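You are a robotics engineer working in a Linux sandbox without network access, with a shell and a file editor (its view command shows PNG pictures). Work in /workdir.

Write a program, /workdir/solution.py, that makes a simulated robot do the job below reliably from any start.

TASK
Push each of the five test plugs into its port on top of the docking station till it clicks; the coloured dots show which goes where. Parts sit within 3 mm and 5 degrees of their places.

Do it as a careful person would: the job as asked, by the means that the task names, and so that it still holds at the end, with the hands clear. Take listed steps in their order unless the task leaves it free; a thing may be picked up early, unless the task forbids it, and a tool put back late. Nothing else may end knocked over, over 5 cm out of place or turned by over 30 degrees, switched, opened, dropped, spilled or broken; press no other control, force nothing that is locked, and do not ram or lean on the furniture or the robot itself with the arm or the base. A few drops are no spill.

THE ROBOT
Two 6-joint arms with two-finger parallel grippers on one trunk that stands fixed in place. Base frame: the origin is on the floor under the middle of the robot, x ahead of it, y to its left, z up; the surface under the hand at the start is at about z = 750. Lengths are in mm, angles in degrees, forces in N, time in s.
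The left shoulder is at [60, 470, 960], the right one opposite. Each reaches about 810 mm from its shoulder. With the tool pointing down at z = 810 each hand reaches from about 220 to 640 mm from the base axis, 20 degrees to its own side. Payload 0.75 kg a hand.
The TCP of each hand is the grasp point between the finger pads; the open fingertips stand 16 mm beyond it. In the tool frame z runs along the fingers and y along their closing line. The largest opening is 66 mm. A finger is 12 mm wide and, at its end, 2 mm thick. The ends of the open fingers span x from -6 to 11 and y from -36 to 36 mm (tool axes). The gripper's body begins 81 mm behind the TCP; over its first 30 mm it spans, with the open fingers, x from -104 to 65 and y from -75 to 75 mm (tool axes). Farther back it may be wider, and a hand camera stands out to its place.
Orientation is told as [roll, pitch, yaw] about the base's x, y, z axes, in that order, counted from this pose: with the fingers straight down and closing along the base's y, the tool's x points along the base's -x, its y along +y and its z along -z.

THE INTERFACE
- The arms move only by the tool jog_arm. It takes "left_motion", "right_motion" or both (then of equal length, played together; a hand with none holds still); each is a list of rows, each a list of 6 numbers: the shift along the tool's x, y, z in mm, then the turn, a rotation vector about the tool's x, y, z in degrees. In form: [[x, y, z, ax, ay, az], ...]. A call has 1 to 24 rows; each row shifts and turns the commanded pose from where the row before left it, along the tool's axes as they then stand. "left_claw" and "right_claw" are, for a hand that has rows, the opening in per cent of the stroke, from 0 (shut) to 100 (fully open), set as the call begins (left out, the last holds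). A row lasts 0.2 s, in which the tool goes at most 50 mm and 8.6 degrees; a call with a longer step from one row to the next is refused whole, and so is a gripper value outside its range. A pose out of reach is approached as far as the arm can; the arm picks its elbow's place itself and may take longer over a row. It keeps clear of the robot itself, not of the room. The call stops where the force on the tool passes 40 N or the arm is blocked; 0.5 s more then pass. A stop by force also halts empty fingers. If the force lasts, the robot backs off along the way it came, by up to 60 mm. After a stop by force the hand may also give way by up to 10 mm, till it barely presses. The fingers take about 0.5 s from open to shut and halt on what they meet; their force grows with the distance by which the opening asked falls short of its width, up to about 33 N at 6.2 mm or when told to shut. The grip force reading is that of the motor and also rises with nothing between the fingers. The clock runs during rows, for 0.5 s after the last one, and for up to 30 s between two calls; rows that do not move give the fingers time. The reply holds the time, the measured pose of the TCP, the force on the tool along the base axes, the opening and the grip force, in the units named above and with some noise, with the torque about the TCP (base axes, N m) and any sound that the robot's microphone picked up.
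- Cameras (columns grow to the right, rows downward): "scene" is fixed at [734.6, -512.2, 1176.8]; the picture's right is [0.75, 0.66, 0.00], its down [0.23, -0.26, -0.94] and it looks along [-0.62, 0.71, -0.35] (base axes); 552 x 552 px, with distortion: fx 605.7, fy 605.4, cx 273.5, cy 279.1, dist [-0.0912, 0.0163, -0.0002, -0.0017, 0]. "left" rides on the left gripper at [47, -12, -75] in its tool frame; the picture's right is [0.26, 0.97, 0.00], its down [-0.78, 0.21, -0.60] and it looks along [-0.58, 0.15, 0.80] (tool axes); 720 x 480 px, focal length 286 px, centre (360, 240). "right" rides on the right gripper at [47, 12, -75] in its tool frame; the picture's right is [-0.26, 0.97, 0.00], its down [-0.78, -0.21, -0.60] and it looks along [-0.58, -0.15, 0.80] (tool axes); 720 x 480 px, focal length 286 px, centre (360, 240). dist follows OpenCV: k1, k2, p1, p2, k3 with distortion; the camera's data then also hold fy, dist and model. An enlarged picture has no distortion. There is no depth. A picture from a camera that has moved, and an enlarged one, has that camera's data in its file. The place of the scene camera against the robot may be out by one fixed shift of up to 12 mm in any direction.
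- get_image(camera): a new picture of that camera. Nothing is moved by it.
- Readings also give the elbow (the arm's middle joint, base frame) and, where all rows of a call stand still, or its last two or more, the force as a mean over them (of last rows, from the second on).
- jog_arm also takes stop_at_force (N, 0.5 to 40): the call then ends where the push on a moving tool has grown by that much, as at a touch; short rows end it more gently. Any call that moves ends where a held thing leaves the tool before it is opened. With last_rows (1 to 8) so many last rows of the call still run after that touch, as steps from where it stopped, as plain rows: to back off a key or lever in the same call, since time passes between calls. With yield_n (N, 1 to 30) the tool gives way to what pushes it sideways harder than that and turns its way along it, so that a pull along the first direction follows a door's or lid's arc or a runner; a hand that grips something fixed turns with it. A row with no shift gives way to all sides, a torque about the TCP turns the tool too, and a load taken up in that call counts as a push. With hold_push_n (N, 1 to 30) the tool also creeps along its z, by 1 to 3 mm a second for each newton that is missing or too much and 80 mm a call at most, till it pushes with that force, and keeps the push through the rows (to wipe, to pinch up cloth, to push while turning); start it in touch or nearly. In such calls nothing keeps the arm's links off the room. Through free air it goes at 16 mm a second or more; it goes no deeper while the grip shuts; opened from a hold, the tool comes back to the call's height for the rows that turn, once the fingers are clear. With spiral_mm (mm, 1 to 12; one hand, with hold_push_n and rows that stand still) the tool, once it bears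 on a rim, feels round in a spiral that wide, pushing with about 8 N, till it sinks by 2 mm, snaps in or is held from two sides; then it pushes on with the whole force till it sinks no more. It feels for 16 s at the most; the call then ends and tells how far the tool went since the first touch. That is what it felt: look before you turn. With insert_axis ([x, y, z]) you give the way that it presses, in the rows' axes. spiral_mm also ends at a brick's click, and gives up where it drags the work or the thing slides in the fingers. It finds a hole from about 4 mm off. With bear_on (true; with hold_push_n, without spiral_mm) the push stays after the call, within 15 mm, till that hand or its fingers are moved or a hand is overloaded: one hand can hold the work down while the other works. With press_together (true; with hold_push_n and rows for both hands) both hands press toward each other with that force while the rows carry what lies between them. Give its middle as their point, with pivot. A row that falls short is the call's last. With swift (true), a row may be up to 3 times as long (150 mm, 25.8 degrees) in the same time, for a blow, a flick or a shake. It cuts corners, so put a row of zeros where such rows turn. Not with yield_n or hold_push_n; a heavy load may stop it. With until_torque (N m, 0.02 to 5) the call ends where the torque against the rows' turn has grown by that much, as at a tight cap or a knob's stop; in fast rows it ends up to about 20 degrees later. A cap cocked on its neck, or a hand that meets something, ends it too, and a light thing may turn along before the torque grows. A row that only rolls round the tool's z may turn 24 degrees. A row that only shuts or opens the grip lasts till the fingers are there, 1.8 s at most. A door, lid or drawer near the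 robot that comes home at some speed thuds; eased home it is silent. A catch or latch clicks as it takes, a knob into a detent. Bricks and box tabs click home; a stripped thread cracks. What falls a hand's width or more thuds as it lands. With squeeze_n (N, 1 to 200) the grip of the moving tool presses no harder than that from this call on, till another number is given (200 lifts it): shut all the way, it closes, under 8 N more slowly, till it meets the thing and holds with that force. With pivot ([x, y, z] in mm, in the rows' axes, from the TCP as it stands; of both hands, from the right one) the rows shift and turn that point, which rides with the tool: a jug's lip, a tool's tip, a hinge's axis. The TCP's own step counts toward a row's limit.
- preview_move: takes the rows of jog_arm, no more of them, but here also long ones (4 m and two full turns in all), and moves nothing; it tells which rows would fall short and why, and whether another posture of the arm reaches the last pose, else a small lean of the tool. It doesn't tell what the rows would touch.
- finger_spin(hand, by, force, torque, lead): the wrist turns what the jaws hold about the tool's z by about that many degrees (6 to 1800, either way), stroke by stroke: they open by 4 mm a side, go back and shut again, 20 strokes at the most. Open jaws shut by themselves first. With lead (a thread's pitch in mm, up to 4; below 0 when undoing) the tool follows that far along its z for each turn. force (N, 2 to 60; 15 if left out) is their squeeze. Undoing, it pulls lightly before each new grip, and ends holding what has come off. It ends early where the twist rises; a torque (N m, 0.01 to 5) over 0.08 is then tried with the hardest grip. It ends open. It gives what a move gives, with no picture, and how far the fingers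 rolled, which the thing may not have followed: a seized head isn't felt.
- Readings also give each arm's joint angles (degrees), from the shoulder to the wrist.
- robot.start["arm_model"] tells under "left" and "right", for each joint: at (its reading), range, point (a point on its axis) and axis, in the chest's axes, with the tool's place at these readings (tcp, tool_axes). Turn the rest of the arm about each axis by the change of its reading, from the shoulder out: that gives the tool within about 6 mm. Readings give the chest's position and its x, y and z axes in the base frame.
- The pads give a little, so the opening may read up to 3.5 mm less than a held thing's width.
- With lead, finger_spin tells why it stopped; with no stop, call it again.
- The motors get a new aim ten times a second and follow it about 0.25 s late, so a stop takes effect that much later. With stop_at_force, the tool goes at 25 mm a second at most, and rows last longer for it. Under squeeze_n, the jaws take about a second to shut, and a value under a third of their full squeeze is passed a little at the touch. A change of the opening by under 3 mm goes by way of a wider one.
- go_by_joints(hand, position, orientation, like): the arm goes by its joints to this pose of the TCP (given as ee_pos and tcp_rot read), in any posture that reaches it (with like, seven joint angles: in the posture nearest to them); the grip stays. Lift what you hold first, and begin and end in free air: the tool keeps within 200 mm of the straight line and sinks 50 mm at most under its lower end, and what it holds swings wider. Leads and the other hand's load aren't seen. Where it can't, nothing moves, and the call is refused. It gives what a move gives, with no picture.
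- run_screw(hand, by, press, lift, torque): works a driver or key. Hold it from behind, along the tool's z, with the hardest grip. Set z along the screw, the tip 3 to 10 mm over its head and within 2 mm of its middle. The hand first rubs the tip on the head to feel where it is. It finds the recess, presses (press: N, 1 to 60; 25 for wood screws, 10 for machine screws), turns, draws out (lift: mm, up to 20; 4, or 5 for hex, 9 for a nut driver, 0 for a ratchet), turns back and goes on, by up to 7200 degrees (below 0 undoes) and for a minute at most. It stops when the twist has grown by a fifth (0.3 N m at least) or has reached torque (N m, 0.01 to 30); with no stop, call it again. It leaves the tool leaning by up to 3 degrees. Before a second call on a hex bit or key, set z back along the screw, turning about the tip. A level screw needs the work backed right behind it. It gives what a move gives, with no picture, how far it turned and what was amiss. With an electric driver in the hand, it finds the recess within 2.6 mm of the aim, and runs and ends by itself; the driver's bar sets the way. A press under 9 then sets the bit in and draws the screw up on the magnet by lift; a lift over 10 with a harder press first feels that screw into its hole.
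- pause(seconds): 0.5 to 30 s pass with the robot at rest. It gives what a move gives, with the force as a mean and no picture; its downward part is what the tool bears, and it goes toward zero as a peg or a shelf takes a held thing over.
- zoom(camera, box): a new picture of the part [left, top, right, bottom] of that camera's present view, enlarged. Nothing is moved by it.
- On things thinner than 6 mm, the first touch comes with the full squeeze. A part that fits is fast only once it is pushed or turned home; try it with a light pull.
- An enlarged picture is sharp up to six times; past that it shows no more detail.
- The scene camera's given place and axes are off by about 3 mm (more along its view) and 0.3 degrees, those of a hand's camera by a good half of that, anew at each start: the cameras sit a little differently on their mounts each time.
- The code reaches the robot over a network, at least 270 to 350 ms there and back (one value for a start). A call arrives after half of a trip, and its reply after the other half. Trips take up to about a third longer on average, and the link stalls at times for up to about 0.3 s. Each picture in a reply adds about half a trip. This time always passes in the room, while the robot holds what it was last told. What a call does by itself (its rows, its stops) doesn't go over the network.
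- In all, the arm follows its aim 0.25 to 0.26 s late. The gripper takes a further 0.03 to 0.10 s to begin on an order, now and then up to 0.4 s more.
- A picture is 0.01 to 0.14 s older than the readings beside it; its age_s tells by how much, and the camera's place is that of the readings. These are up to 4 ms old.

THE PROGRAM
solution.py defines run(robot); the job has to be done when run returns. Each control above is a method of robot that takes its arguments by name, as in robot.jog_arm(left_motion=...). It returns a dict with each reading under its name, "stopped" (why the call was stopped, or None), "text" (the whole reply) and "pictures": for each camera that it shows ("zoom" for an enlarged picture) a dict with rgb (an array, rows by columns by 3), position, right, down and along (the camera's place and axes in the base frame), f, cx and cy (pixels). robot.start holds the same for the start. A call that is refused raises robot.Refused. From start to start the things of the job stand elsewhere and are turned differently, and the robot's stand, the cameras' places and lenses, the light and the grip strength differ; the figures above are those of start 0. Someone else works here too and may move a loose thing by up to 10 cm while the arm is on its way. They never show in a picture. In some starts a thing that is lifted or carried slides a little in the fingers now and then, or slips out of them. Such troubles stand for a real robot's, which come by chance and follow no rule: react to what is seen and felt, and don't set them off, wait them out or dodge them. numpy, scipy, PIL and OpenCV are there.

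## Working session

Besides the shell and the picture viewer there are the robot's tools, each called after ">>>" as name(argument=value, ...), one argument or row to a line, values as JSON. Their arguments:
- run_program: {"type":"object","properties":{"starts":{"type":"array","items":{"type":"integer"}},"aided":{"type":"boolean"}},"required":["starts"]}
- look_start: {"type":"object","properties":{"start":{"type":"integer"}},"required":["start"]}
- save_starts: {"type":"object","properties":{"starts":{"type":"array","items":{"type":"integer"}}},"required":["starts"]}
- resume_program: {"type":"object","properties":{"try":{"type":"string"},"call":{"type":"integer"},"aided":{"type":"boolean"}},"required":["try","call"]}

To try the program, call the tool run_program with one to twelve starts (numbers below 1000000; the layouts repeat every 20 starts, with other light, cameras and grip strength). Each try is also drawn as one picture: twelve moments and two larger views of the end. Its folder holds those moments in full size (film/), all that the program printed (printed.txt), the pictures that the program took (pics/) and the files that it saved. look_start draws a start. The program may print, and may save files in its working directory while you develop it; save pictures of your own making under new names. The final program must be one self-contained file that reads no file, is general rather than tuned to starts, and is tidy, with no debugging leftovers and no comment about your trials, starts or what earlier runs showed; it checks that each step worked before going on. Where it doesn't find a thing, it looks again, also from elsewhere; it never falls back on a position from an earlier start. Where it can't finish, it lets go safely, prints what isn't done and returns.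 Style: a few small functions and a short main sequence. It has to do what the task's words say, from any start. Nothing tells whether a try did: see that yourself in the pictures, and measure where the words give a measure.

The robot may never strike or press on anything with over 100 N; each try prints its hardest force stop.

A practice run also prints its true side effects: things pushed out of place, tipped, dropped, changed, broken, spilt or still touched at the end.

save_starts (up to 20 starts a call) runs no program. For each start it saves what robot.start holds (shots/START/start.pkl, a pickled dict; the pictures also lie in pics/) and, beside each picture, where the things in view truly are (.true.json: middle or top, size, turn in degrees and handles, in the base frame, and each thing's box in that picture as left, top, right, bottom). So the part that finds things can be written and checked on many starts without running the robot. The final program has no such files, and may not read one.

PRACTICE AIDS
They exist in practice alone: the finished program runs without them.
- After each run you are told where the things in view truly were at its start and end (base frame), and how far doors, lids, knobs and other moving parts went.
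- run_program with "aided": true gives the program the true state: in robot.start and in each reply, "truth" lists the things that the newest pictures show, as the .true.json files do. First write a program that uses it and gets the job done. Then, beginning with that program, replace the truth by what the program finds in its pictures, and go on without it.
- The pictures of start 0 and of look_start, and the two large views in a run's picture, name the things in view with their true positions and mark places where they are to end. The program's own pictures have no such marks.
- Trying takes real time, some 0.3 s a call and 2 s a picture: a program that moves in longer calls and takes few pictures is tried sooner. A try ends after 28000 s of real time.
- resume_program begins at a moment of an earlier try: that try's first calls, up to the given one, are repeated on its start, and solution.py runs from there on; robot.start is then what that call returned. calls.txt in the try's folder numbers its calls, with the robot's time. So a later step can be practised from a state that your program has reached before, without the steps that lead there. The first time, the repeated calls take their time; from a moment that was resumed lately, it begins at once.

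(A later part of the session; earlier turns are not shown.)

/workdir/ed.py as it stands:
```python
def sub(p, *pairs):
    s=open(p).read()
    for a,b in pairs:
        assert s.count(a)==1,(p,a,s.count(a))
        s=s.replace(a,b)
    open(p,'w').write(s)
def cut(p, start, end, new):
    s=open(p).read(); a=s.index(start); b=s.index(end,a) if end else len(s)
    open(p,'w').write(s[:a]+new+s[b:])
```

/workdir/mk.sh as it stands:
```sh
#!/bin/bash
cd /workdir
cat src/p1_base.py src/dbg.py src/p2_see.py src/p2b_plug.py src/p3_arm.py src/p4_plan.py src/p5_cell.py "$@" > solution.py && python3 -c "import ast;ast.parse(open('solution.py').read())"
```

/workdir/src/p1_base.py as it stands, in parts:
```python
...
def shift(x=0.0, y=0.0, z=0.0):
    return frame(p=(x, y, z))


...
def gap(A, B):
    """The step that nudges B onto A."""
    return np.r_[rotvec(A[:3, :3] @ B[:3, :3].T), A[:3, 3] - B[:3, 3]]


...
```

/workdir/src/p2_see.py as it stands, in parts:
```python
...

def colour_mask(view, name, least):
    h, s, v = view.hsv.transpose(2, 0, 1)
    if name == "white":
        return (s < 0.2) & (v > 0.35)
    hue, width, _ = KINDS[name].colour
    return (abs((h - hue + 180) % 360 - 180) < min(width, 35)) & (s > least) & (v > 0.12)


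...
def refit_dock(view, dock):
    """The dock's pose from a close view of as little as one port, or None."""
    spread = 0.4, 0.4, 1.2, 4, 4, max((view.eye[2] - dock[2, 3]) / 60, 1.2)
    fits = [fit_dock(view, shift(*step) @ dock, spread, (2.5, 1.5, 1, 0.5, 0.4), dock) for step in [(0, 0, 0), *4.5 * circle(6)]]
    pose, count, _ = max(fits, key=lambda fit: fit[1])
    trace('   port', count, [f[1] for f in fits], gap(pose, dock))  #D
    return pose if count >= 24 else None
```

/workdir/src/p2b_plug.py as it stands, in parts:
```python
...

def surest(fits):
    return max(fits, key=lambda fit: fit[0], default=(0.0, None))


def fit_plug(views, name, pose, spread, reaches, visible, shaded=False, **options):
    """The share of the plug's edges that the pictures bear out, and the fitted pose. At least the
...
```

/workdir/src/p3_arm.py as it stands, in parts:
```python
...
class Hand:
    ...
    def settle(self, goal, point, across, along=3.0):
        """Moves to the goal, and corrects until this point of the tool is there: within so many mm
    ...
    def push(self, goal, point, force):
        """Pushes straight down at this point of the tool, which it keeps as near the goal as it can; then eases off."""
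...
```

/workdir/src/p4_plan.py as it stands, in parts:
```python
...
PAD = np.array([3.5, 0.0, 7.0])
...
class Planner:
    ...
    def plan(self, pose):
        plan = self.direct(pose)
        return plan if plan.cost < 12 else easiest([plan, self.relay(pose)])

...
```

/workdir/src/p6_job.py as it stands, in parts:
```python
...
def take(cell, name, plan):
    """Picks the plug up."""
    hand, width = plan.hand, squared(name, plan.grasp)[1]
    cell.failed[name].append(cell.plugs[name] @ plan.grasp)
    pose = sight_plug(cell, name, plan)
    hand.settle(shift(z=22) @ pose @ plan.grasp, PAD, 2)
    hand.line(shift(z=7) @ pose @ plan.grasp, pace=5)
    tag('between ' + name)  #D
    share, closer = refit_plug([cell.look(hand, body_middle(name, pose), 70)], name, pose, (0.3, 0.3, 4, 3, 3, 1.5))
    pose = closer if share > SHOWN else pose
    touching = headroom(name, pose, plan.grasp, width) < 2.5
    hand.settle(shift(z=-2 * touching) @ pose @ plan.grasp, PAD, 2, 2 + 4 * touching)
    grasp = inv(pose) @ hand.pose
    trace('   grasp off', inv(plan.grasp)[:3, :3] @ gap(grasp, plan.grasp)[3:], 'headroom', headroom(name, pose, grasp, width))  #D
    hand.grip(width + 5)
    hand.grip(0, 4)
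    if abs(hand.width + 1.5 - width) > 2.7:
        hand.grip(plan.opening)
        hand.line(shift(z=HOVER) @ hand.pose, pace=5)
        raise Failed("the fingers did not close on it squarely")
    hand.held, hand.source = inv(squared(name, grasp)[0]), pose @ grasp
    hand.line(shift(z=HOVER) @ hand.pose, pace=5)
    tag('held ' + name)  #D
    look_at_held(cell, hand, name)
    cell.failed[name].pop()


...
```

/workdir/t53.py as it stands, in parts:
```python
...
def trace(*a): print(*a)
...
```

View /workdir/v/m.jpg

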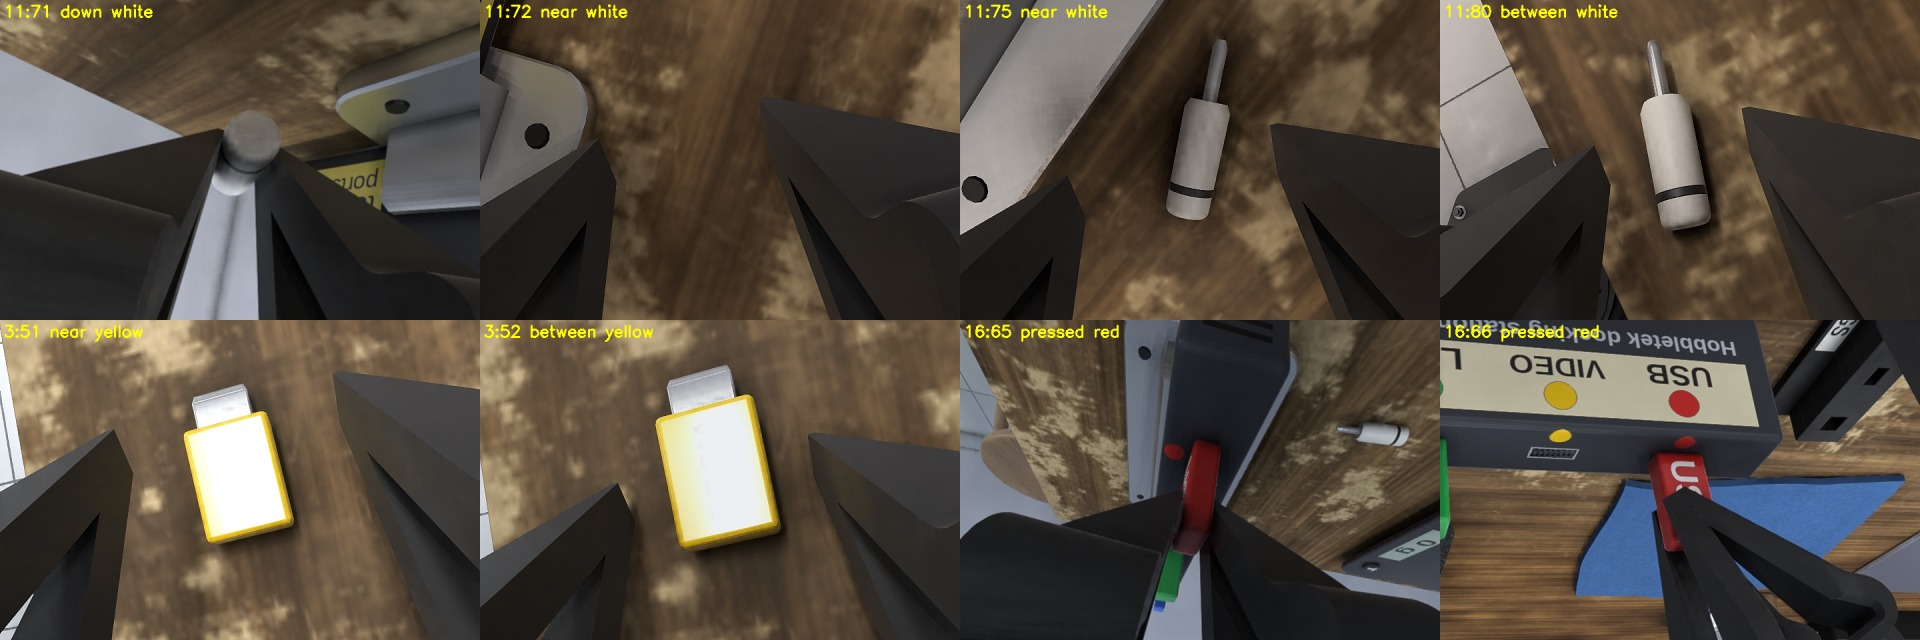

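```bash
cd /workdir; python3 - <<'E'
from ed import *
sub('src/p6_job.py',("""    hand.settle(shift(z=-2 * touching) @ pose @ plan.grasp, PAD, 2, 2 + 4 * touching)
""","""    hand.settle(shift(z=6 * touching) @ pose @ plan.grasp, PAD, 2, 2 + touching)
    if touching:
        hand.push(shift(z=-1) @ pose @ plan.grasp, PAD, 2)
"""))
sub('src/p2_see.py',("""    pose, count, _ = max(fits, key=lambda fit: fit[1])
    trace('   port', count, [f[1] for f in fits], gap(pose, dock))  #D
    return pose if count >= 24 else None
""","""    score, pose = surest((count - np.square(gap(pose, dock) / spread).sum(), pose) for pose, count, _ in fits)
    trace('   port', int(score), [f[1] for f in fits], gap(pose, dock))  #D
    return pose if score >= 23 else None
"""),
("def colour_mask(","""def surest(fits):
    return max(fits, key=lambda fit: fit[0], default=(0.0, None))


def colour_mask("""))
sub('src/p2b_plug.py',("""def surest(fits):
    return max(fits, key=lambda fit: fit[0], default=(0.0, None))


""",""))
E
./mk.sh src/p6_job.py
```

```text
(no output)
```

>>> run_program(
  starts=[22,24,25,26,27,28,29],
  aided=true,
)

```text
start 22: the program ran to its end; ended at 696 s after 304 calls; force stops 0; side effects: none; picture: runs/018_start22/film.png
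truly, at the start (base frame, mm): red usb test plug middle [492.0, 44.0, 784.0], turned 5.0 degrees; yellow video test plug middle [489.0, 112.0, 768.0], turned 66.0 degrees; green network test plug middle [391.0, 119.0, 771.0], turned 63.0 degrees; blue charging test plug middle [412.0, 37.0, 783.0], turned 5.0 degrees; white audio test plug middle [557.0, 174.0, 755.0], turned 20.0 degrees; docking station middle [460.0, -145.0, 797.0], turned -90.0 degrees; test plug rack middle [452.0, 41.0, 761.0], turned 5.0 degrees
truly, at the end (base frame, mm): red usb test plug middle [460.0, -58.0, 850.0], turned -90.0 degrees; yellow video test plug middle [460.0, -102.0, 846.0], turned 90.0 degrees; green network test plug middle [460.0, -146.0, 845.0], turned 90.0 degrees; blue charging test plug middle [460.0, -191.0, 847.0], turned 90.0 degrees; white audio test plug middle [460.0, -234.0, 843.0], turned 87.0 degrees; docking station middle [460.0, -146.0, 797.0], turned -90.0 degrees
truly, parts that move: kitchen scale tare button slides from 0 (shut) to 2 (open) mm: -0 at the start, -0 to -0 on the way, -0 at the end; tools drawer slides from 0 (shut) to 380 (open) mm: 0 at the start, 0 to 0 on the way, 0 at the end; cables drawer slides from 0 (shut) to 380 (open) mm: 0 at the start, 0 to 0 on the way, 0 at the end; fume fan switch slides from 0 (shut) to 12 (open) mm: 0 at the start, 0 to 0 on the way, 0 at the end; fume fan rotor turns from 0 (shut) to 360 (open) degrees: -0 at the start, -0 to -0 on the way, -0 at the end
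All five plugs clicked home.

start 24: the program ran to its end; ended at 561 s after 257 calls; force stops 0; side effects: none; picture: runs/018_start24/film.png
truly, at the start (base frame, mm): red usb test plug middle [407.0, 155.0, 784.0], turned 0.0 degrees; yellow video test plug middle [252.0, 93.0, 768.0], turned 179.0 degrees; green network test plug middle [398.0, 194.0, 771.0], turned -154.0 degrees; blue charging test plug middle [327.0, 155.0, 783.0], turned 0.0 degrees; white audio test plug middle [335.0, 228.0, 755.0], turned 170.0 degrees; docking station middle [360.0, -45.0, 797.0], turned -90.0 degrees; test plug rack middle [367.0, 155.0, 761.0], turned 0.0 degrees; kitchen scale tare button middle [584.0, -140.0, 769.0], slid to -0.0 (shut 0.0, open 2.0); kitchen scale middle [670.0, -85.0, 759.0], turned -90.0 degrees; microfibre cloth middle [613.0, 188.0, 753.0]
truly, at the end (base frame, mm): red usb test plug middle [360.0, 42.0, 849.0], turned -90.0 degrees; yellow video test plug middle [360.0, -2.0, 846.0], turned -91.0 degrees; green network test plug middle [360.0, -47.0, 845.0], turned -90.0 degrees; blue charging test plug middle [360.0, -91.0, 847.0], turned -91.0 degrees; white audio test plug middle [360.0, -135.0, 843.0], turned 0.0 degrees; test plug rack middle [367.0, 153.0, 761.0], turned 2.0 degrees; laptop bottom cover middle [610.0, 493.0, 752.0], turned -95.0 degrees; docking station middle [360.0, -47.0, 797.0], turned -90.0 degrees; microfibre cloth middle [613.0, 188.0, 753.0]; kitchen scale tare button middle [584.0, -140.0, 769.0], slid to -0.0 (shut 0.0, open 2.0)
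truly, parts that move: kitchen scale tare button slides from 0 (shut) to 2 (open) mm: -0 at the start, -0 to -0 on the way, -0 at the end; fume fan switch slides from 0 (shut) to 12 (open) mm: 0 at the start, 0 to 0 on the way, 0 at the end
All five plugs clicked home.

start 25: the program ran to its end; ended at 651 s after 290 calls; force stops 0; side effects: none; picture: runs/018_start25/film.png
truly, at the start (base frame, mm): red usb test plug middle [404.0, 142.0, 784.0], turned -1.0 degrees; yellow video test plug middle [347.0, 198.0, 768.0], turned -152.0 degrees; green network test plug middle [430.0, 292.0, 771.0], turned -30.0 degrees; blue charging test plug middle [324.0, 144.0, 783.0], turned -1.0 degrees; white audio test plug middle [381.0, 271.0, 755.0], turned 166.0 degrees; docking station middle [360.0, -45.0, 797.0], turned -90.0 degrees; test plug rack middle [364.0, 143.0, 761.0], turned -1.0 degrees; laptop bottom cover middle [610.0, 493.0, 752.0], turned -95.0 degrees; microfibre cloth middle [613.0, 188.0, 753.0]; kitchen scale tare button middle [584.0, -140.0, 769.0], slid to -0.0 (shut 0.0, open 2.0)
truly, at the end (base frame, mm): red usb test plug middle [360.0, 43.0, 849.0], turned 90.0 degrees; yellow video test plug middle [360.0, 0.0, 846.0], turned 89.0 degrees; green network test plug middle [360.0, -44.0, 845.0], turned 89.0 degrees; blue charging test plug middle [360.0, -88.0, 847.0], turned -90.0 degrees; white audio test plug middle [360.0, -132.0, 843.0], turned 163.0 degrees; test plug rack middle [363.0, 143.0, 761.0], turned -1.0 degrees; laptop bottom cover middle [610.0, 493.0, 752.0], turned -95.0 degrees; docking station middle [360.0, -44.0, 797.0], turned -90.0 degrees; microfibre cloth middle [613.0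, 188.0, 753.0]
truly, parts that move: kitchen scale tare button slides from 0 (shut) to 2 (open) mm: -0 at the start, -0 to -0 on the way, -0 at the end; fume fan switch slides from 0 (shut) to 12 (open) mm: 0 at the start, 0 to 0 on the way, 0 at the end; fume fan rotor turns from 0 (shut) to 360 (open) degrees: -0 at the start, -0 to -0 on the way, -0 at the end
The white plug: it did not show where it had been.
All five plugs clicked home.

start 26: the program ran to its end; ended at 686 s after 304 calls; force stops 0; side effects: none; picture: runs/018_start26/film.png
truly, at the start (base frame, mm): red usb test plug middle [435.0, 42.0, 784.0], turned 2.0 degrees; yellow video test plug middle [496.0, -76.0, 768.0], turned -125.0 degrees; green network test plug middle [446.0, -21.0, 771.0], turned -14.0 degrees; blue charging test plug middle [355.0, 39.0, 783.0], turned 2.0 degrees; white audio test plug middle [528.0, -125.0, 755.0], turned 155.0 degrees; docking station middle [410.0, -195.0, 797.0], turned -90.0 degrees; test plug rack middle [395.0, 41.0, 761.0], turned 2.0 degrees; kitchen scale tare button middle [634.0, -290.0, 769.0], slid to -0.0 (shut 0.0, open 2.0)
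truly, at the end (base frame, mm): red usb test plug middle [410.0, -108.0, 849.0], turned -91.0 degrees; yellow video test plug middle [410.0, -152.0, 846.0], turned -90.0 degrees; green network test plug middle [410.0, -196.0, 845.0], turned -89.0 degrees; blue charging test plug middle [410.0, -239.0, 847.0], turned -90.0 degrees; white audio test plug middle [410.0, -284.0, 843.0], turned 86.0 degrees; docking station middle [410.0, -196.0, 797.0], turned -90.0 degrees; kitchen scale tare button middle [634.0, -290.0, 769.0], slid to -0.0 (shut 0.0, open 2.0); laptop bottom cover middle [660.0, 343.0, 752.0], turned -95.0 degrees; test plug rack middle [394.0, 41.0, 761.0], turned 2.0 degrees
truly, parts that move: kitchen scale tare button slides from 0 (shut) to 2 (open) mm: -0 at the start, -0 to -0 on the way, -0 at the end; fume fan switch slides from 0 (shut) to 12 (open) mm: 0 at the start, 0 to 0 on the way, 0 at the end; fume fan rotor turns from 0 (shut) to 360 (open) degrees: -0 at the start, -0 to -0 on the way, -0 at the end
All five plugs clicked home.

start 27: the program ran to its end; ended at 873 s after 379 calls; force stops 0; side effects: none; picture: runs/018_start27/film.png
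truly, at the start (base frame, mm): red usb test plug middle [447.0, 129.0, 784.0], turned 0.0 degrees; yellow video test plug middle [394.0, 183.0, 768.0], turned -167.0 degrees; green network test plug middle [392.0, 67.0, 771.0], turned -168.0 degrees; blue charging test plug middle [367.0, 128.0, 783.0], turned 0.0 degrees; white audio test plug middle [289.0, -36.0, 755.0], turned -106.0 degrees; docking station middle [410.0, -95.0, 797.0], turned -90.0 degrees; test plug rack middle [407.0, 128.0, 761.0], turned 0.0 degrees; kitchen scale tare button middle [634.0, -190.0, 769.0], slid to -0.0 (shut 0.0, open 2.0)
truly, at the end (base frame, mm): red usb test plug middle [410.0, -7.0, 849.0], turned -90.0 degrees; yellow video test plug middle [410.0, -51.0, 846.0], turned -89.0 degrees; green network test plug middle [410.0, -95.0, 845.0], turned 90.0 degrees; blue charging test plug middle [410.0, -139.0, 847.0], turned -90.0 degrees; white audio test plug middle [410.0, -183.0, 843.0], turned 25.0 degrees; test plug rack middle [407.0, 128.0, 761.0], turned 0.0 degrees; docking station middle [410.0, -95.0, 797.0], turned -90.0 degrees; laptop bottom cover middle [660.0, 443.0, 752.0], turned -95.0 degrees; kitchen scale tare button middle [634.0, -190.0, 769.0], slid to -0.0 (shut 0.0, open 2.0)
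truly, parts that move: kitchen scale tare button slides from 0 (shut) to 2 (open) mm: -0 at the start, -0 to -0 on the way, -0 at the end; tools drawer slides from 0 (shut) to 380 (open) mm: 0 at the start, 0 to 0 on the way, 0 at the end; cables drawer slides from 0 (shut) to 380 (open) mm: 0 at the start, 0 to 0 on the way, 0 at the end; drives drawer slides from 0 (shut) to 380 (open) mm: 0 at the start, 0 to 0 on the way, 0 at the end; fume fan switch slides from 0 (shut) to 12 (open) mm: 0 at the start, 0 to 0 on the way, 0 at the end
The white plug: it has slid in the fingers.
The white plug: it has slid in the fingers.
All five plugs clicked home.

start 28: the program ran to its end; ended at 885 s after 388 calls; force stops 0; side effects: none; picture: runs/018_start28/film.png
truly, at the start (base frame, mm): red usb test plug middle [499.0, 121.0, 784.0], turned 2.0 degrees; yellow video test plug middle [524.0, 176.0, 768.0], turned 144.0 degrees; green network test plug middle [340.0, 178.0, 771.0], turned -33.0 degrees; blue charging test plug middle [419.0, 119.0, 783.0], turned 2.0 degrees; white audio test plug middle [324.0, -5.0, 755.0], turned 176.0 degrees; docking station middle [410.0, -95.0, 797.0], turned -90.0 degrees; test plug rack middle [459.0, 120.0, 761.0], turned 2.0 degrees; microfibre cloth middle [663.0, 138.0, 753.0]
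truly, at the end (base frame, mm): red usb test plug middle [410.0, -3.0, 849.0], turned -90.0 degrees; yellow video test plug middle [410.0, -47.0, 847.0], turned 90.0 degrees; green network test plug middle [410.0, -91.0, 845.0], turned -91.0 degrees; blue charging test plug middle [410.0, -135.0, 847.0], turned 90.0 degrees; white audio test plug middle [409.0, -179.0, 843.0], turned 105.0 degrees; docking station middle [410.0, -91.0, 797.0], turned -90.0 degrees; test plug rack middle [459.0, 118.0, 761.0], turned 1.0 degrees; laptop bottom cover middle [660.0, 443.0, 752.0], turned -95.0 degrees
truly, parts that move: kitchen scale tare button slides from 0 (shut) to 2 (open) mm: -0 at the start, -0 to -0 on the way, -0 at the end; tools drawer slides from 0 (shut) to 380 (open) mm: 0 at the start, 0 to 0 on the way, 0 at the end; cables drawer slides from 0 (shut) to 380 (open) mm: 0 at the start, 0 to 0 on the way, 0 at the end; fume fan rotor turns from 0 (shut) to 360 (open) degrees: -0 at the start, -0 to -0 on the way, -0 at the end; fume fan switch slides from 0 (shut) to 12 (open) mm: 0 at the start, 0 to 0 on the way, 0 at the end
All five plugs clicked home.

start 29: the program ran to its end; ended at 771 s after 336 calls; force stops 0; side effects: none; picture: runs/018_start29/film.png
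truly, at the start (base frame, mm): red usb test plug middle [442.0, 34.0, 784.0], turned -8.0 degrees; yellow video test plug middle [455.0, 116.0, 768.0], turned 176.0 degrees; green network test plug middle [274.0, -28.0, 771.0], turned 74.0 degrees; blue charging test plug middle [363.0, 46.0, 783.0], turned -8.0 degrees; white audio test plug middle [304.0, 106.0, 755.0], turned -81.0 degrees; docking station middle [360.0, -145.0, 797.0], turned -90.0 degrees; test plug rack middle [403.0, 40.0, 761.0], turned -8.0 degrees; kitchen scale tare button middle [584.0, -240.0, 769.0], slid to -0.0 (shut 0.0, open 2.0); microfibre cloth middle [613.0, 88.0, 753.0]; kitchen scale middle [670.0, -185.0, 759.0], turned -90.0 degrees
truly, at the end (base frame, mm): red usb test plug middle [360.0, -60.0, 849.0], turned -90.0 degrees; yellow video test plug middle [360.0, -104.0, 846.0], turned 90.0 degrees; green network test plug middle [360.0, -148.0, 845.0], turned 90.0 degrees; blue charging test plug middle [360.0, -192.0, 847.0], turned 91.0 degrees; white audio test plug middle [360.0, -236.0, 843.0], turned 139.0 degrees; docking station middle [360.0, -148.0, 797.0], turned -90.0 degrees; laptop bottom cover middle [610.0, 393.0, 752.0], turned -95.0 degrees; kitchen scale tare button middle [584.0, -240.0, 769.0], slid to -0.0 (shut 0.0, open 2.0); test plug rack middle [403.0, 40.0, 761.0], turned -8.0 degrees
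truly, parts that move: kitchen scale tare button slides from 0 (shut) to 2 (open) mm: -0 at the start, -0 to -0 on the way, -0 at the end; fume fan rotor turns from 0 (shut) to 360 (open) degrees: -0 at the start, -0 to -0 on the way, -0 at the end; fume fan switch slides from 0 (shut) to 12 (open) mm: 0 at the start, 0 to 0 on the way, 0 at the end
The white plug: it has slid in the fingers.
The white plug: it lies otherwise than it seemed.
All five plugs clicked home.
```

```bash
cd /workdir; python3 sm.py 018_start{22,24,25,26,27,28,29} | sed -E 's/ port[0-9]+\(v[0-9]+ [012]\)//g'
```

```text
##### 018_start22 All five plugs clicked home.
fing76 fing68 cost 4.69 6 
94.7 GREEN r c3 lean38 z836 str449: near(v18 1.23) d1°2mm hig:0.77 las:0.87 <1,-1,861 t2> las:0.87 <1,-1,860 t1> las:0.85 <1,-1,861 t1> FELT TT [0,1,-12] pre:0.69 <0,0,845 t2> 
190.8 BLUE r c2 lean30 z836 str442: near(v32 1.22) d1°3mm hig:0.76 las:0.78 <0,0,857 t1> FELT TT [0,2,-5] pre:0.70 <-1,-1,847 t5> PUSH14 T [-2,0,-5] pre:0.74 <-1,-1,847 t1> 
289.4 RED l c2 lean38 z836 str569: near(v44 1.02) d1°1mm hig:0.82 las:0.86 <0,0,860 t1> FELT TT [0,-1,-7] pre1:0.92 <0,0,850 t3> !err[0,-1,8] 
368.5 WHITE l c12 lean-110 z756 str493: near(v54 1.20) d0°5mm off[-2,1,1] dow:0.87 
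427.1 WHITE r c7 lean50 z836 str335: !err[0,4,8] near(v58 1.18) d1°4mm off[-3,0,-1] hig:0.72 las:0.87 <2,0,860 t1> las:0.87 <0,1,860 t0> FELT TF [3,0,-9] pre:0.85 <1,0,849 t5> PUSH14 T [-2,0,-14] pre:0.86 <-1,0,843 t3> 
562.8 YELLOW l c6 lean50 z836 str573: near(v73 1.25) d0°4mm hig:0.89 las:0.85 <1,0,856 t0> FELT TT [0,-3,-8] pre:0.83 <0,0,846 t3> !err[1,0,12] !err[-1,0,-10] 
666.5 INSPECT b:0.80/2(v85 t1 z1) <0,-1,847 t0> g:0.87/2(v87 t1 z0) <0,0,845 t0> r:0.96/2(v89 t2 z2) <0,0,850 t2> w:0.87/2(v91 t0 z-1) <0,0,843 t0> y:0.91/2(v93 t3 z1) <0,0,846 t3> !err[2,1,-7] END 695.8
##### 018_start24 All five plugs clicked home.
fing84 fing76 cost 6.14 6 
83.7 RED l c0 lean20 z836 str472: near(v18 1.19) d1°0mm hig:0.92 las:0.93 <1,0,861 t1> FELT TT [0,-1,-9] pre:0.81 <0,0,849 t2> 
173.3 GREEN l c0 lean20 z836 str540: near(v28 1.22) d1°2mm hel:0.56(v30 0°2mm) hig:0.89 las:0.88 <1,1,861 t0> las:0.88 <1,0,858 t1> FELT TT [0,-1,-13] pre:0.78 <0,0,845 t2> 
249.9 WHITE l c4 lean50 z836 str542: near(v40 1.15) d0°2mm off[-2,4,0] port171(v45 4) hig:0.87 port130(v47 4) las:0.83 <0,-1,862 t1> FELT TT [1,-1,-14] port43(v49 3) pre:0.85 <-1,1,843 t3> !err[0,-1,8] 
336.3 BLUE l c1 lean30 z836 str548: near(v50 1.22) d2°1mm hel:0.61(v52 0°1mm) hig:0.72 las:0.80 <-1,1,855 t2> las:0.75 <0,1,857 t1> FELT TT [0,-2,-6] pre:0.67 <0,1,847 t2> 
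418.6 YELLOW l c1 lean0 z836 str566: near(v62 1.20) d0°3mm hig:0.95 las:0.92 <1,1,858 t0> las:0.91 <0,0,858 t1> FELT TT [0,-1,-8] pre1:0.86 <-1,1,846 t3> 
528.1 INSPECT b:0.80/2(v76 t1 z1) <0,0,847 t1> g:0.83/2(v78 t1 z0) <0,0,845 t0> r:0.93/2(v80 t1 z0) <0,1,849 t1> w:0.85/2(v82 t0 z-1) <0,0,843 t0> y:0.90/2(v84 t2 z1) <0,1,846 t2> END 561.1
##### 018_start25 All five plugs clicked home.
fing84 fing54 cost 14.2 6 
85.8 GREEN l c0 lean30 z836 str558: near(v18 1.30) d3°5mm bet:0.84(v19 4°1mm) hel:0.64(v20 0°1mm) hig:0.83 las:0.75 <-1,-1,861 t0> las:0.82 <1,-1,862 t1> las:0.84 <0,-1,859 t1> FELT TT [0,0,-12] pre:0.77 <-1,1,845 t2> 
194.5 RED l c0 lean20 z836 str498: near(v32 1.27) d1°3mm hig:0.93 las:0.99 <1,0,861 t0> las:1.00 <0,-1,862 t0> FELT TT [0,0,-9] pre:0.91 <-1,0,849 t2> 
280.4 WHITE l c5 lean55 z836 str540: near(v44 -0.02) **FAILED The white plug it did not show where it had been** 
306.6 WHITE l c9 lean50 z836 str526: near(v47 1.11) d0°6mm !err[1,-2,-10] !err[0,2,-7] hig:0.93 las:0.82 <1,-1,861 t1> FELT TF [-1,0,-10] pre:0.82 <-1,1,848 t4> PUSH14 T [-1,2,-14] pre:0.88 <-1,0,843 t1> !err[0,0,7] 
431.0 BLUE l c1 lean30 z836 str555: near(v62 1.21) d2°2mm hel:0.43(v64 1°3mm) hig:0.81 las:0.79 <1,-2,856 t1> las:0.77 <0,-1,859 t1> FELT TT [0,0,-6] pre:0.68 <0,0,847 t3> 
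513.6 YELLOW l c0 lean20 z836 str515: near(v74 1.05) d1°2mm bet:0.64(v75 4°1mm) hel:0.60(v76 1°0mm) hig:0.97 las:0.92 <1,-2,860 t0> FELT TT [0,0,-8] pre:0.79 <0,0,846 t3> 
620.2 INSPECT b:0.80/2(v86 t2 z2) <0,0,847 t2> g:0.88/2(v88 t0 z0) <0,0,845 t0> r:0.94/2(v90 t0 z0) <0,-1,849 t1> w:0.85/2(v92 t0 z-1) <0,0,843 t0> y:0.91/2(v94 t3 z1) <0,0,846 t3> END 651.2
##### 018_start26 All five plugs clicked home.
fing72 fing61 far yellow(v11 0.00) far white(v14 0.25) far white(v15 0.41) far white(v16 0.12) cost 3.34 6 
103.7 YELLOW r c5 lean10 z836 str463: near(v22 0.90) d2°9mm bet:0.36(v23 6°8mm) hel:0.68(v24 1°9mm) hig:0.77 las:0.75 <0,0,859 t1> las:0.71 <-1,-1,857 t1> las:0.75 <0,0,858 t0> FELT TT [1,1,-8] pre:0.77 <0,-1,846 t2> 
196.2 BLUE r c0 lean20 z836 str375: near(v36 1.29) d1°4mm hig:0.81 las:0.86 <1,1,856 t3> FELT TT [1,1,-7] pre:0.84(v45 5°2mm) <1,1,847 t3> PUSH14 T [0,0,-7] pre:0.79 <0,0,847 t0> 
279.3 GREEN r c2 lean30 z836 str520: near(v48 1.02) d4°5mm bet:0.63(v49 1°1mm) hig:0.95 las:0.89 <1,-1,860 t1> las:0.82 <2,-2,860 t1> las:0.84 <1,-1,861 t1> FELT TT [0,1,-12] pre1:0.70 <0,-1,845 t3> 
370.3 WHITE r c12 lean100 z756 str534: near(v62 1.14) d0°3mm hel:0.60(v64 0°2mm) dow:0.70 
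438.3 WHITE r c4 lean50 z836 str280: near(v66 1.13) d1°4mm hig:0.82 las:0.80 <0,0,862 t0> las:0.75 <0,0,861 t1> FELT TT [2,1,-15] pre:0.76 <0,0,843 t1> 
531.0 RED l c2 lean45 z836 str558: near(v78 1.12) d0°2mm hel:0.63(v80 0°0mm) hig:0.83 las:0.86 <2,-1,860 t1> las:0.81 <1,-1,863 t1> las:0.87 <1,0,859 t1> FELT TT [-1,0,-9] pre:0.74 <1,0,849 t0> !err[1,0,8] 
656.1 INSPECT b:0.80/2(v94 t1 z1) <0,1,847 t0> g:0.89/2(v96 t1 z0) <0,0,845 t1> r:0.93/2(v98 t1 z0) <0,0,849 t0> w:0.86/2(v100 t0 z-1) <0,0,843 t0> y:0.91/2(v102 t1 z1) <0,0,846 t1> END 685.4
##### 018_start27 All five plugs clicked home.
fing81 fing59 far yellow(v11 0.74) far white(v14 0.31) far white(v15 0.44) far white(v16 0.56) far white(v18 0.38) far white(v19 0.31) far white(v20 0.19) far white(v22 0.20) far white(v23 0.40) far white(v24 0.23) far white(v26 0.21) cost 2.7 6 
105.7 GREEN l c5 lean45 z836 str547: near(v28 1.13) d3°3mm bet:0.52(v29 1°0mm) hel:0.48(v30 1°1mm) hig:0.67 las:0.86 <0,0,860 t1> FELT TT [0,1,-12] pre:0.77 <0,0,845 t1> !err[1,0,8] 
210.8 BLUE l c6 lean45 z836 str583: near(v38 1.19) d2°2mm hig:0.68 las:0.77 <1,-1,857 t1> FELT TT [0,0,-8] pre:0.62(v47 2°2mm) <0,-1,847 t1> !err[-1,0,10] 
289.9 YELLOW l c0 lean30 z836 str552: near(v48 1.24) d3°5mm hig:0.86 las:0.85 <0,-1,857 t1> FELT TT [0,0,-9] pre:0.82 <0,0,846 t1> 
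361.1 RED l c0 lean20 z836 str546: near(v58 1.16) d1°3mm hig:0.95 las:0.92 <1,-1,859 t1> FELT TT [0,0,-9] pre1:0.85 <0,0,849 t2> 
437.3 WHITE r c10 lean90 z756 str535: near(v68 1.20) d0°1mm dow:0.67 
510.8 WHITE r c4 lean50 z836 str380: near(v72 1.19) d0°3mm port28(v75 3) hig:0.89 las:0.87 <2,-1,861 t1> las:0.89 <1,0,861 t1> FELT TF [-6,8,-11] pre:0.67(v83 27°10mm) <-5,4,854 t29> **FAILED The white plug it has slid in the fingers** 
608.2 WHITE r c1000 lean22 z759 str485: dow:0.81 
637.6 WHITE r c0 lean30 z836 str535: near(v85 1.05) d4°11mm bet:0.56(v86 2°1mm) hel:0.49(v87 2°3mm) hig:0.80(v90 28°4mm) **FAILED The white plug it has slid in the fingers** 
698.5 WHITE r c9 lean58 z756 str483: !err[2,-1,-7] dow:0.74 
735.6 WHITE r c4 lean50 z836 str381: !err[3,1,6] near(v92 1.16) d0°2mm hig:0.91 las:0.90 <1,0,863 t1> FELT TT [0,0,-15] pre:0.90 <0,-1,843 t2> PUSH14 T [0,0,-15] pre:0.94 <0,0,843 t0> 
842.6 INSPECT b:0.80/2(v106 t1 z1) <0,0,847 t0> g:0.89/2(v108 t1 z0) <0,0,845 t0> r:0.93/2(v110 t0 z0) <0,0,849 t1> w:0.85/2(v112 t1 z-1) <0,0,843 t0> y:0.90/2(v114 t0 z0) <0,0,846 t0> END 873.2
##### 018_start28 All five plugs clicked home.
fing81 fing69 cost 11.75 6 
89.6 GREEN r c5 lean45 z836 str436: near(v18 1.34) d0°5mm hig:0.86 las:0.81 <1,1,861 t1> FELT TT [-1,0,-12] pre:0.68 <-1,-1,845 t2> 
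167.4 BLUE l c7 lean50 z836 str579: near(v28 1.17) d2°4mm bet:0.64(v29 0°1mm) hel:0.50(v30 0°1mm) hig:0.72(v33 4°5mm) las:0.80 <2,0,856 t1> las:0.78 <0,0,855 t1> FELT FF [8,-5,1] pre1:0.89 <7,-3,853 t2> !err[1,-5,-18] !err[5,8,-17] !err[4,3,-9] !err[-1,2,-11] hig:0.86(v41 9°5mm) las:0.85 <0,-1,854 t2> FELT FF [-5,-1,3] port27(v44 3) pre:0.63(v45 1°1mm) <-4,-2,854 t5> !err[-6,0,-11] !err[-2,3,-14] !err[-1,4,-14] !err[0,2,-10] hig1:0.93 port28(v48 3) las:0.85 <-1,0,854 t4> las:0.87 <2,0,855 t3> las1:0.93 <2,0,856 t3> FELT FF [-1,-2,4] port112(v55 5) pre1:0.86(v55 1°4mm) <1,-3,854 t5> 
365.0 BLUE l c13 lean58 z757 str456: !err[-10,8,-48] dow:0.66(v56 2°5mm) 
396.0 BLUE r c7 lean50 z836 str408: near(v57 1.55) d1°5mm off[-3,-1,1] hel:0.61(v59 0°2mm) port92(v60 4) hig:0.80 las:0.83 <1,-1,855 t1> las:0.76 <1,0,858 t1> FELT TT [-1,2,-4] pre:0.72 <-1,0,848 t4> PUSH14 T [-1,1,-7] pre:0.77 <-1,0,847 t1> 
517.3 YELLOW l c2 lean30 z836 str554: near(v71 1.27) d1°4mm hig:0.89 las:0.84 <1,0,859 t1> FELT TT [0,-1,-7] pre:0.81 <0,0,847 t0> 
596.4 RED l c0 lean20 z836 str550: near(v81 1.19) d1°3mm hig:0.90 las:0.92 <2,0,862 t0> las:0.86 <1,0,860 t0> FELT TT [0,-1,-8] pre1:0.85 <0,1,849 t2> 
677.1 WHITE r c10 lean90 z756 str370: near(v93 1.14) d0°5mm dow:0.77 
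743.4 WHITE r c4 lean50 z836 str356: near(v97 1.18) d0°3mm off[-1,2,2] hig:0.83 las:0.80 <1,1,861 t0> FELT TT [-1,0,-15] pre:0.79 <-1,0,843 t2> 
856.0 INSPECT b:0.79/2(v110 t1 z1) <0,0,847 t0> g:0.85/2(v112 t2 z1) <0,0,845 t2> r:0.93/2(v114 t1 z1) <0,0,849 t2> w:0.86/2(v116 t1 z-1) <-1,0,843 t1> y:0.93/2(v118 t0 z2) <0,0,847 t0> END 885.3
##### 018_start29 All five plugs clicked home.
fing77 fing77 cost 5.06 6 
86.1 GREEN r c1 lean10 z836 str425: near(v18 1.17) d2°3mm bet:0.64(v19 3°0mm) hel:0.47(v20 1°1mm) hig:0.73 las:0.84 <1,0,862 t0> FELT TT [0,1,-13] pre:0.79 <0,-1,845 t2> 
174.2 YELLOW l c1 lean30 z836 str563: near(v28 1.01) d1°2mm bet:0.64(v29 1°0mm) hel:0.55(v30 0°3mm) hig:0.89 las:0.88 <0,-1,857 t1> FELT TT [-1,0,-9] pre:0.78 <0,0,846 t0> 
255.0 BLUE r c2 lean20 z836 str372: near(v38 1.22) d2°2mm hig:0.79 las:0.80 <0,0,856 t0> FELT TT [1,2,-6] pre:0.77 <0,0,847 t1> 
343.5 RED l c0 lean20 z836 str557: near(v48 1.20) d0°1mm hig:0.94 las:0.85 <1,0,861 t1> FELT TT [0,0,-8] pre1:0.87 <0,1,849 t3> 
422.3 WHITE l c11 lean-90 z756 str388: near(v58 1.18) d0°2mm off[2,3,1] dow:0.95 
477.7 WHITE r c6 lean50 z836 str312: near(v62 1.22) d0°4mm port33(v65 3) hig:0.90 las:0.82 <2,1,861 t0> FELT FF [-3,4,-4] pre:0.85(v71 12°4mm) <-2,3,856 t15> !err[-12,0,-22] !err[-2,-5,-9] hig:0.82(v73 18°6mm) **FAILED The white plug it has slid in the fingers** 
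585.8 WHITE r c1000 lean20 z758 str530: dow:0.88 
612.0 WHITE r c2 lean20 z836 str438: near(v75 1.06) d31°6mm **FAILED The white plug it lies otherwise than it seemed** 
620.2 WHITE r c10 lean50 z836 str312: near(v76 1.22) d0°2mm hig:0.90 las:0.85 <1,0,861 t1> FELT TF [-1,0,-10] pre:0.85 <-3,-1,849 t6> PUSH14 T [0,0,-15] pre:0.88 <-1,0,843 t1> 
740.5 INSPECT b:0.79/2(v90 t1 z1) <0,0,847 t0> g:0.85/2(v92 t1 z0) <0,0,845 t0> r:0.93/2(v94 t0 z1) <0,0,849 t1> w:0.82/2(v96 t1 z-1) <0,0,843 t1> y:0.91/2(v98 t1 z0) <0,0,846 t0> !err[2,-1,-7] END 770.5
```

```bash
cd /workdir; grep -h "hold_push_n" runs/018_start2{7,8,9}/dbg.txt | sed -E "s/'insert_axis': \[[^]]*\]//; s/\{'hold_push_n': 10,//" | cut -c1-420 | grep -n "" | grep -v "snap" ; echo; grep -h "hold_push_n" runs/018_start28/dbg.txt | sed -E "s/'insert_axis': \[[^]]*\]//; s/\{'hold_push_n': 10,//" | cut -c1-420 | head -1; awk '$1>=225 && $1<=290' runs/018_start28/dbg.txt | grep -E "TRUTH|jog l|MISS|follow l|FELT" | cut -c1-130
```

```text
5: 594.7       jog r 2  'spiral_mm': 3, } [ 388.33 -176.93  863.88] F [-2.3 -2.1  1.5] w 9.9 stopped in row 2 (right hand): it sank and bears again, or is held from two sides; the commanded pose is now the measured one the right tool went since the first touch: [-11.1, 1.7, -9.4]
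8: 260.1       jog l 2  'spiral_mm': 3, } [ 430.79 -136.51  870.93] F [-5.2  4.  12.9] w 6.7  the left tool went since the first touch: [2.0, -2.1, -0.2]
9: 300.1       jog l 2  'spiral_mm': 5, } [ 417.33 -131.27  869.62] F [ 4.1 -9.2 11.3] w 6.7  the left tool went since the first touch: [-6.9, 3.0, 0.0]
10: 360.9       jog l 2  'spiral_mm': 7, } [ 422.59 -129.05  869.79] F [ 13.3 -17.2  11.5] w 6.7  the left tool went since the first touch: [-4.9, 0.3, -1.0]
19: 571.8       jog r 2  'spiral_mm': 3, } [ 340.05 -227.12  871.33] F [ 1.5 -6.8 10. ] w 9.9  the right tool went since the first touch: [-5.2, -1.5, -3.2]
20: 692.9       jog r 2  'spiral_mm': 3, } [ 340.97 -235.99  864.48] F [ 0.6 -2.9  1.1] w 9.6 stopped in row 2 (right hand): it sank and bears again, or is held from two sides; the commanded pose is now the measured one the right tool went since the first touch: [-5.2, -3.8, -8.5]

 153.3       jog r 2  'spiral_mm': 3, } [419.26 -93.91 863.62] F [ 0.4 -2.  -0.2] w 13.7 stopped in row 2 (right hand): it sank and bears again, or is held from two sides; the commanded pose is now the measured one the right tool went since the first touch: [-0.4, -0.5, -5.1] | heard: snap
 227.1       jog l 2  [ 422.6  -135.77  878.53] F [-14.5  19.1   0.9] w 6.7  
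 227.1       follow left xyz [-1.2  -0.84  0.13] stretch 589.15
 228.2       jog l 1  [ 422.62 -135.23  874.17] F [-2.9  4.2  2.2] w 6.7  
 228.2       follow left xyz [-0.67 -0.65  0.28] stretch 589.05
 229.2       jog l 1  [ 422.17 -134.8   872.31] F [ 10.7 -15.6  -5.1] w 6.7  
 229.2       follow left xyz [-1.07 -0.15 -1.52] stretch 588.88
 230.2       jog l 1  [ 423.79 -134.51  873.47] F [ 16.2 -21.8  -3.6] w 6.7  
 230.2       follow left xyz [ 0.43 -0.05 -0.32] stretch 587.9
 230.2    TRUTH [([412.0, -139.0, 856.0], -90.0, 1)] dock [[410.0, -95.0, 797.0]]
 230.2    MISS [1.86 0.41 3.56] [ 0.01 -0.14  0.68]
 234.3       jog l 1  [ 423.27 -134.72  876.31] F [-14.8  17.9   1.1] w 6.7  
 234.3       follow left xyz [ 0.04 -0.04  3.06] stretch 589.24
 235.3       jog l 1  [ 422.49 -134.96  871.84] F [ 1.8 -1.6  2.9] w 6.7  
 235.3       follow left xyz [-0.66 -0.14 -1.35] stretch 589.7
 236.3       jog l 1  [ 422.18 -135.33  871.78] F [ 15.8 -22.2  -3. ] w 6.7  
 236.3       follow left xyz [-1.06 -0.54 -1.45] stretch 589.65
 237.4       jog l 1  [ 422.84 -134.79  872.62] F [ 15.5 -21.7  -3.4] w 6.7  
 237.4       follow left xyz [-0.36 -0.04 -0.55] stretch 589.18
 237.4    TRUTH [([411.0, -139.0, 855.0], -91.0, 1)] dock [[411.0, -95.0, 797.0]]
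 237.4    MISS [-0.39  0.31  1.71] [-0.1   0.42  0.79]
 260.1       jog l 2 {'hold_push_n': 10, 'spiral_mm': 3, 'insert_axis': [0.7926329833758751, -0.09115342147700704, 0.6028466083332
 260.1    FELT blue False False [ 7.76 -4.52  1.48]
 260.1    TRUTH [([418.0, -142.0, 853.0], -91.0, 2)] dock [[411.0, -95.0, 798.0]]
 260.1    MISS [ 8.28 -2.39 -1.97] [-1.46 -1.2   1.26]
 264.0       jog l 4  [ 427.11 -138.84  869.44] F [-3.2 -2.   5.3] w 6.7  
 264.0       follow left xyz [  0.86  -5.13 -17.52] stretch 581.82
 265.7       jog l 4  [ 428.76 -127.55  870.23] F [-6.3  7.7 -0.7] w 6.7  
 265.7       follow left xyz [  4.86   7.57 -16.62] stretch 586.69
 267.3       jog l 4  [ 428.3  -131.42  878.17] F [ 13.9 -16.5  -2. ] w 6.7  
 267.3       follow left xyz [ 4.16  3.47 -8.92] stretch 587.58
 268.7       jog l 3  [ 423.01 -132.97  876.53] F [ 2.3 -2.7 -5. ] w 6.7  
 268.7       follow left xyz [ -1.04   2.17 -10.52] stretch 587.39
 270.1       jog l 3  [ 422.01 -135.17  886.75] F [ 16.  -21.   -3.7] w 6.7  
 270.1       follow left xyz [-2.14 -0.33 -0.32] stretch 586.03
 270.1    TRUTH [([410.0, -139.0, 871.0], -92.0, 10)] dock [[409.0, -95.0, 797.0]]
 270.1    MISS [ 0.69  2.93 18.15] [ 9.35 -0.8   0.84]
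 274.7       jog l 4  [ 421.57 -135.44  875.82] F [ 14.3 -17.8  -3.9] w 6.7  
 274.7       follow left xyz [-1.55 -1.48  0.48] stretch 571.93
 275.9       jog l 2  [ 423.98 -134.1   871.1 ] F [-1.4  2.9  3.8] w 6.7  
 275.9       follow left xyz [ 1.03 -0.87  0.28] stretch 571.1
 277.0       jog l 1  [ 422.56 -132.97  869.31] F [ 14.5 -17.1  -6.3] w 6.7  
 277.0       follow left xyz [-0.37  0.33 -1.42] stretch 569.8
 277.0    TRUTH [([410.0, -140.0, 854.0], -93.0, 2)] dock [[410.0, -95.0, 797.0]]
 277.0    MISS [-1.03 -0.05  1.48] [ 0.77 -0.08 -0.69]
```

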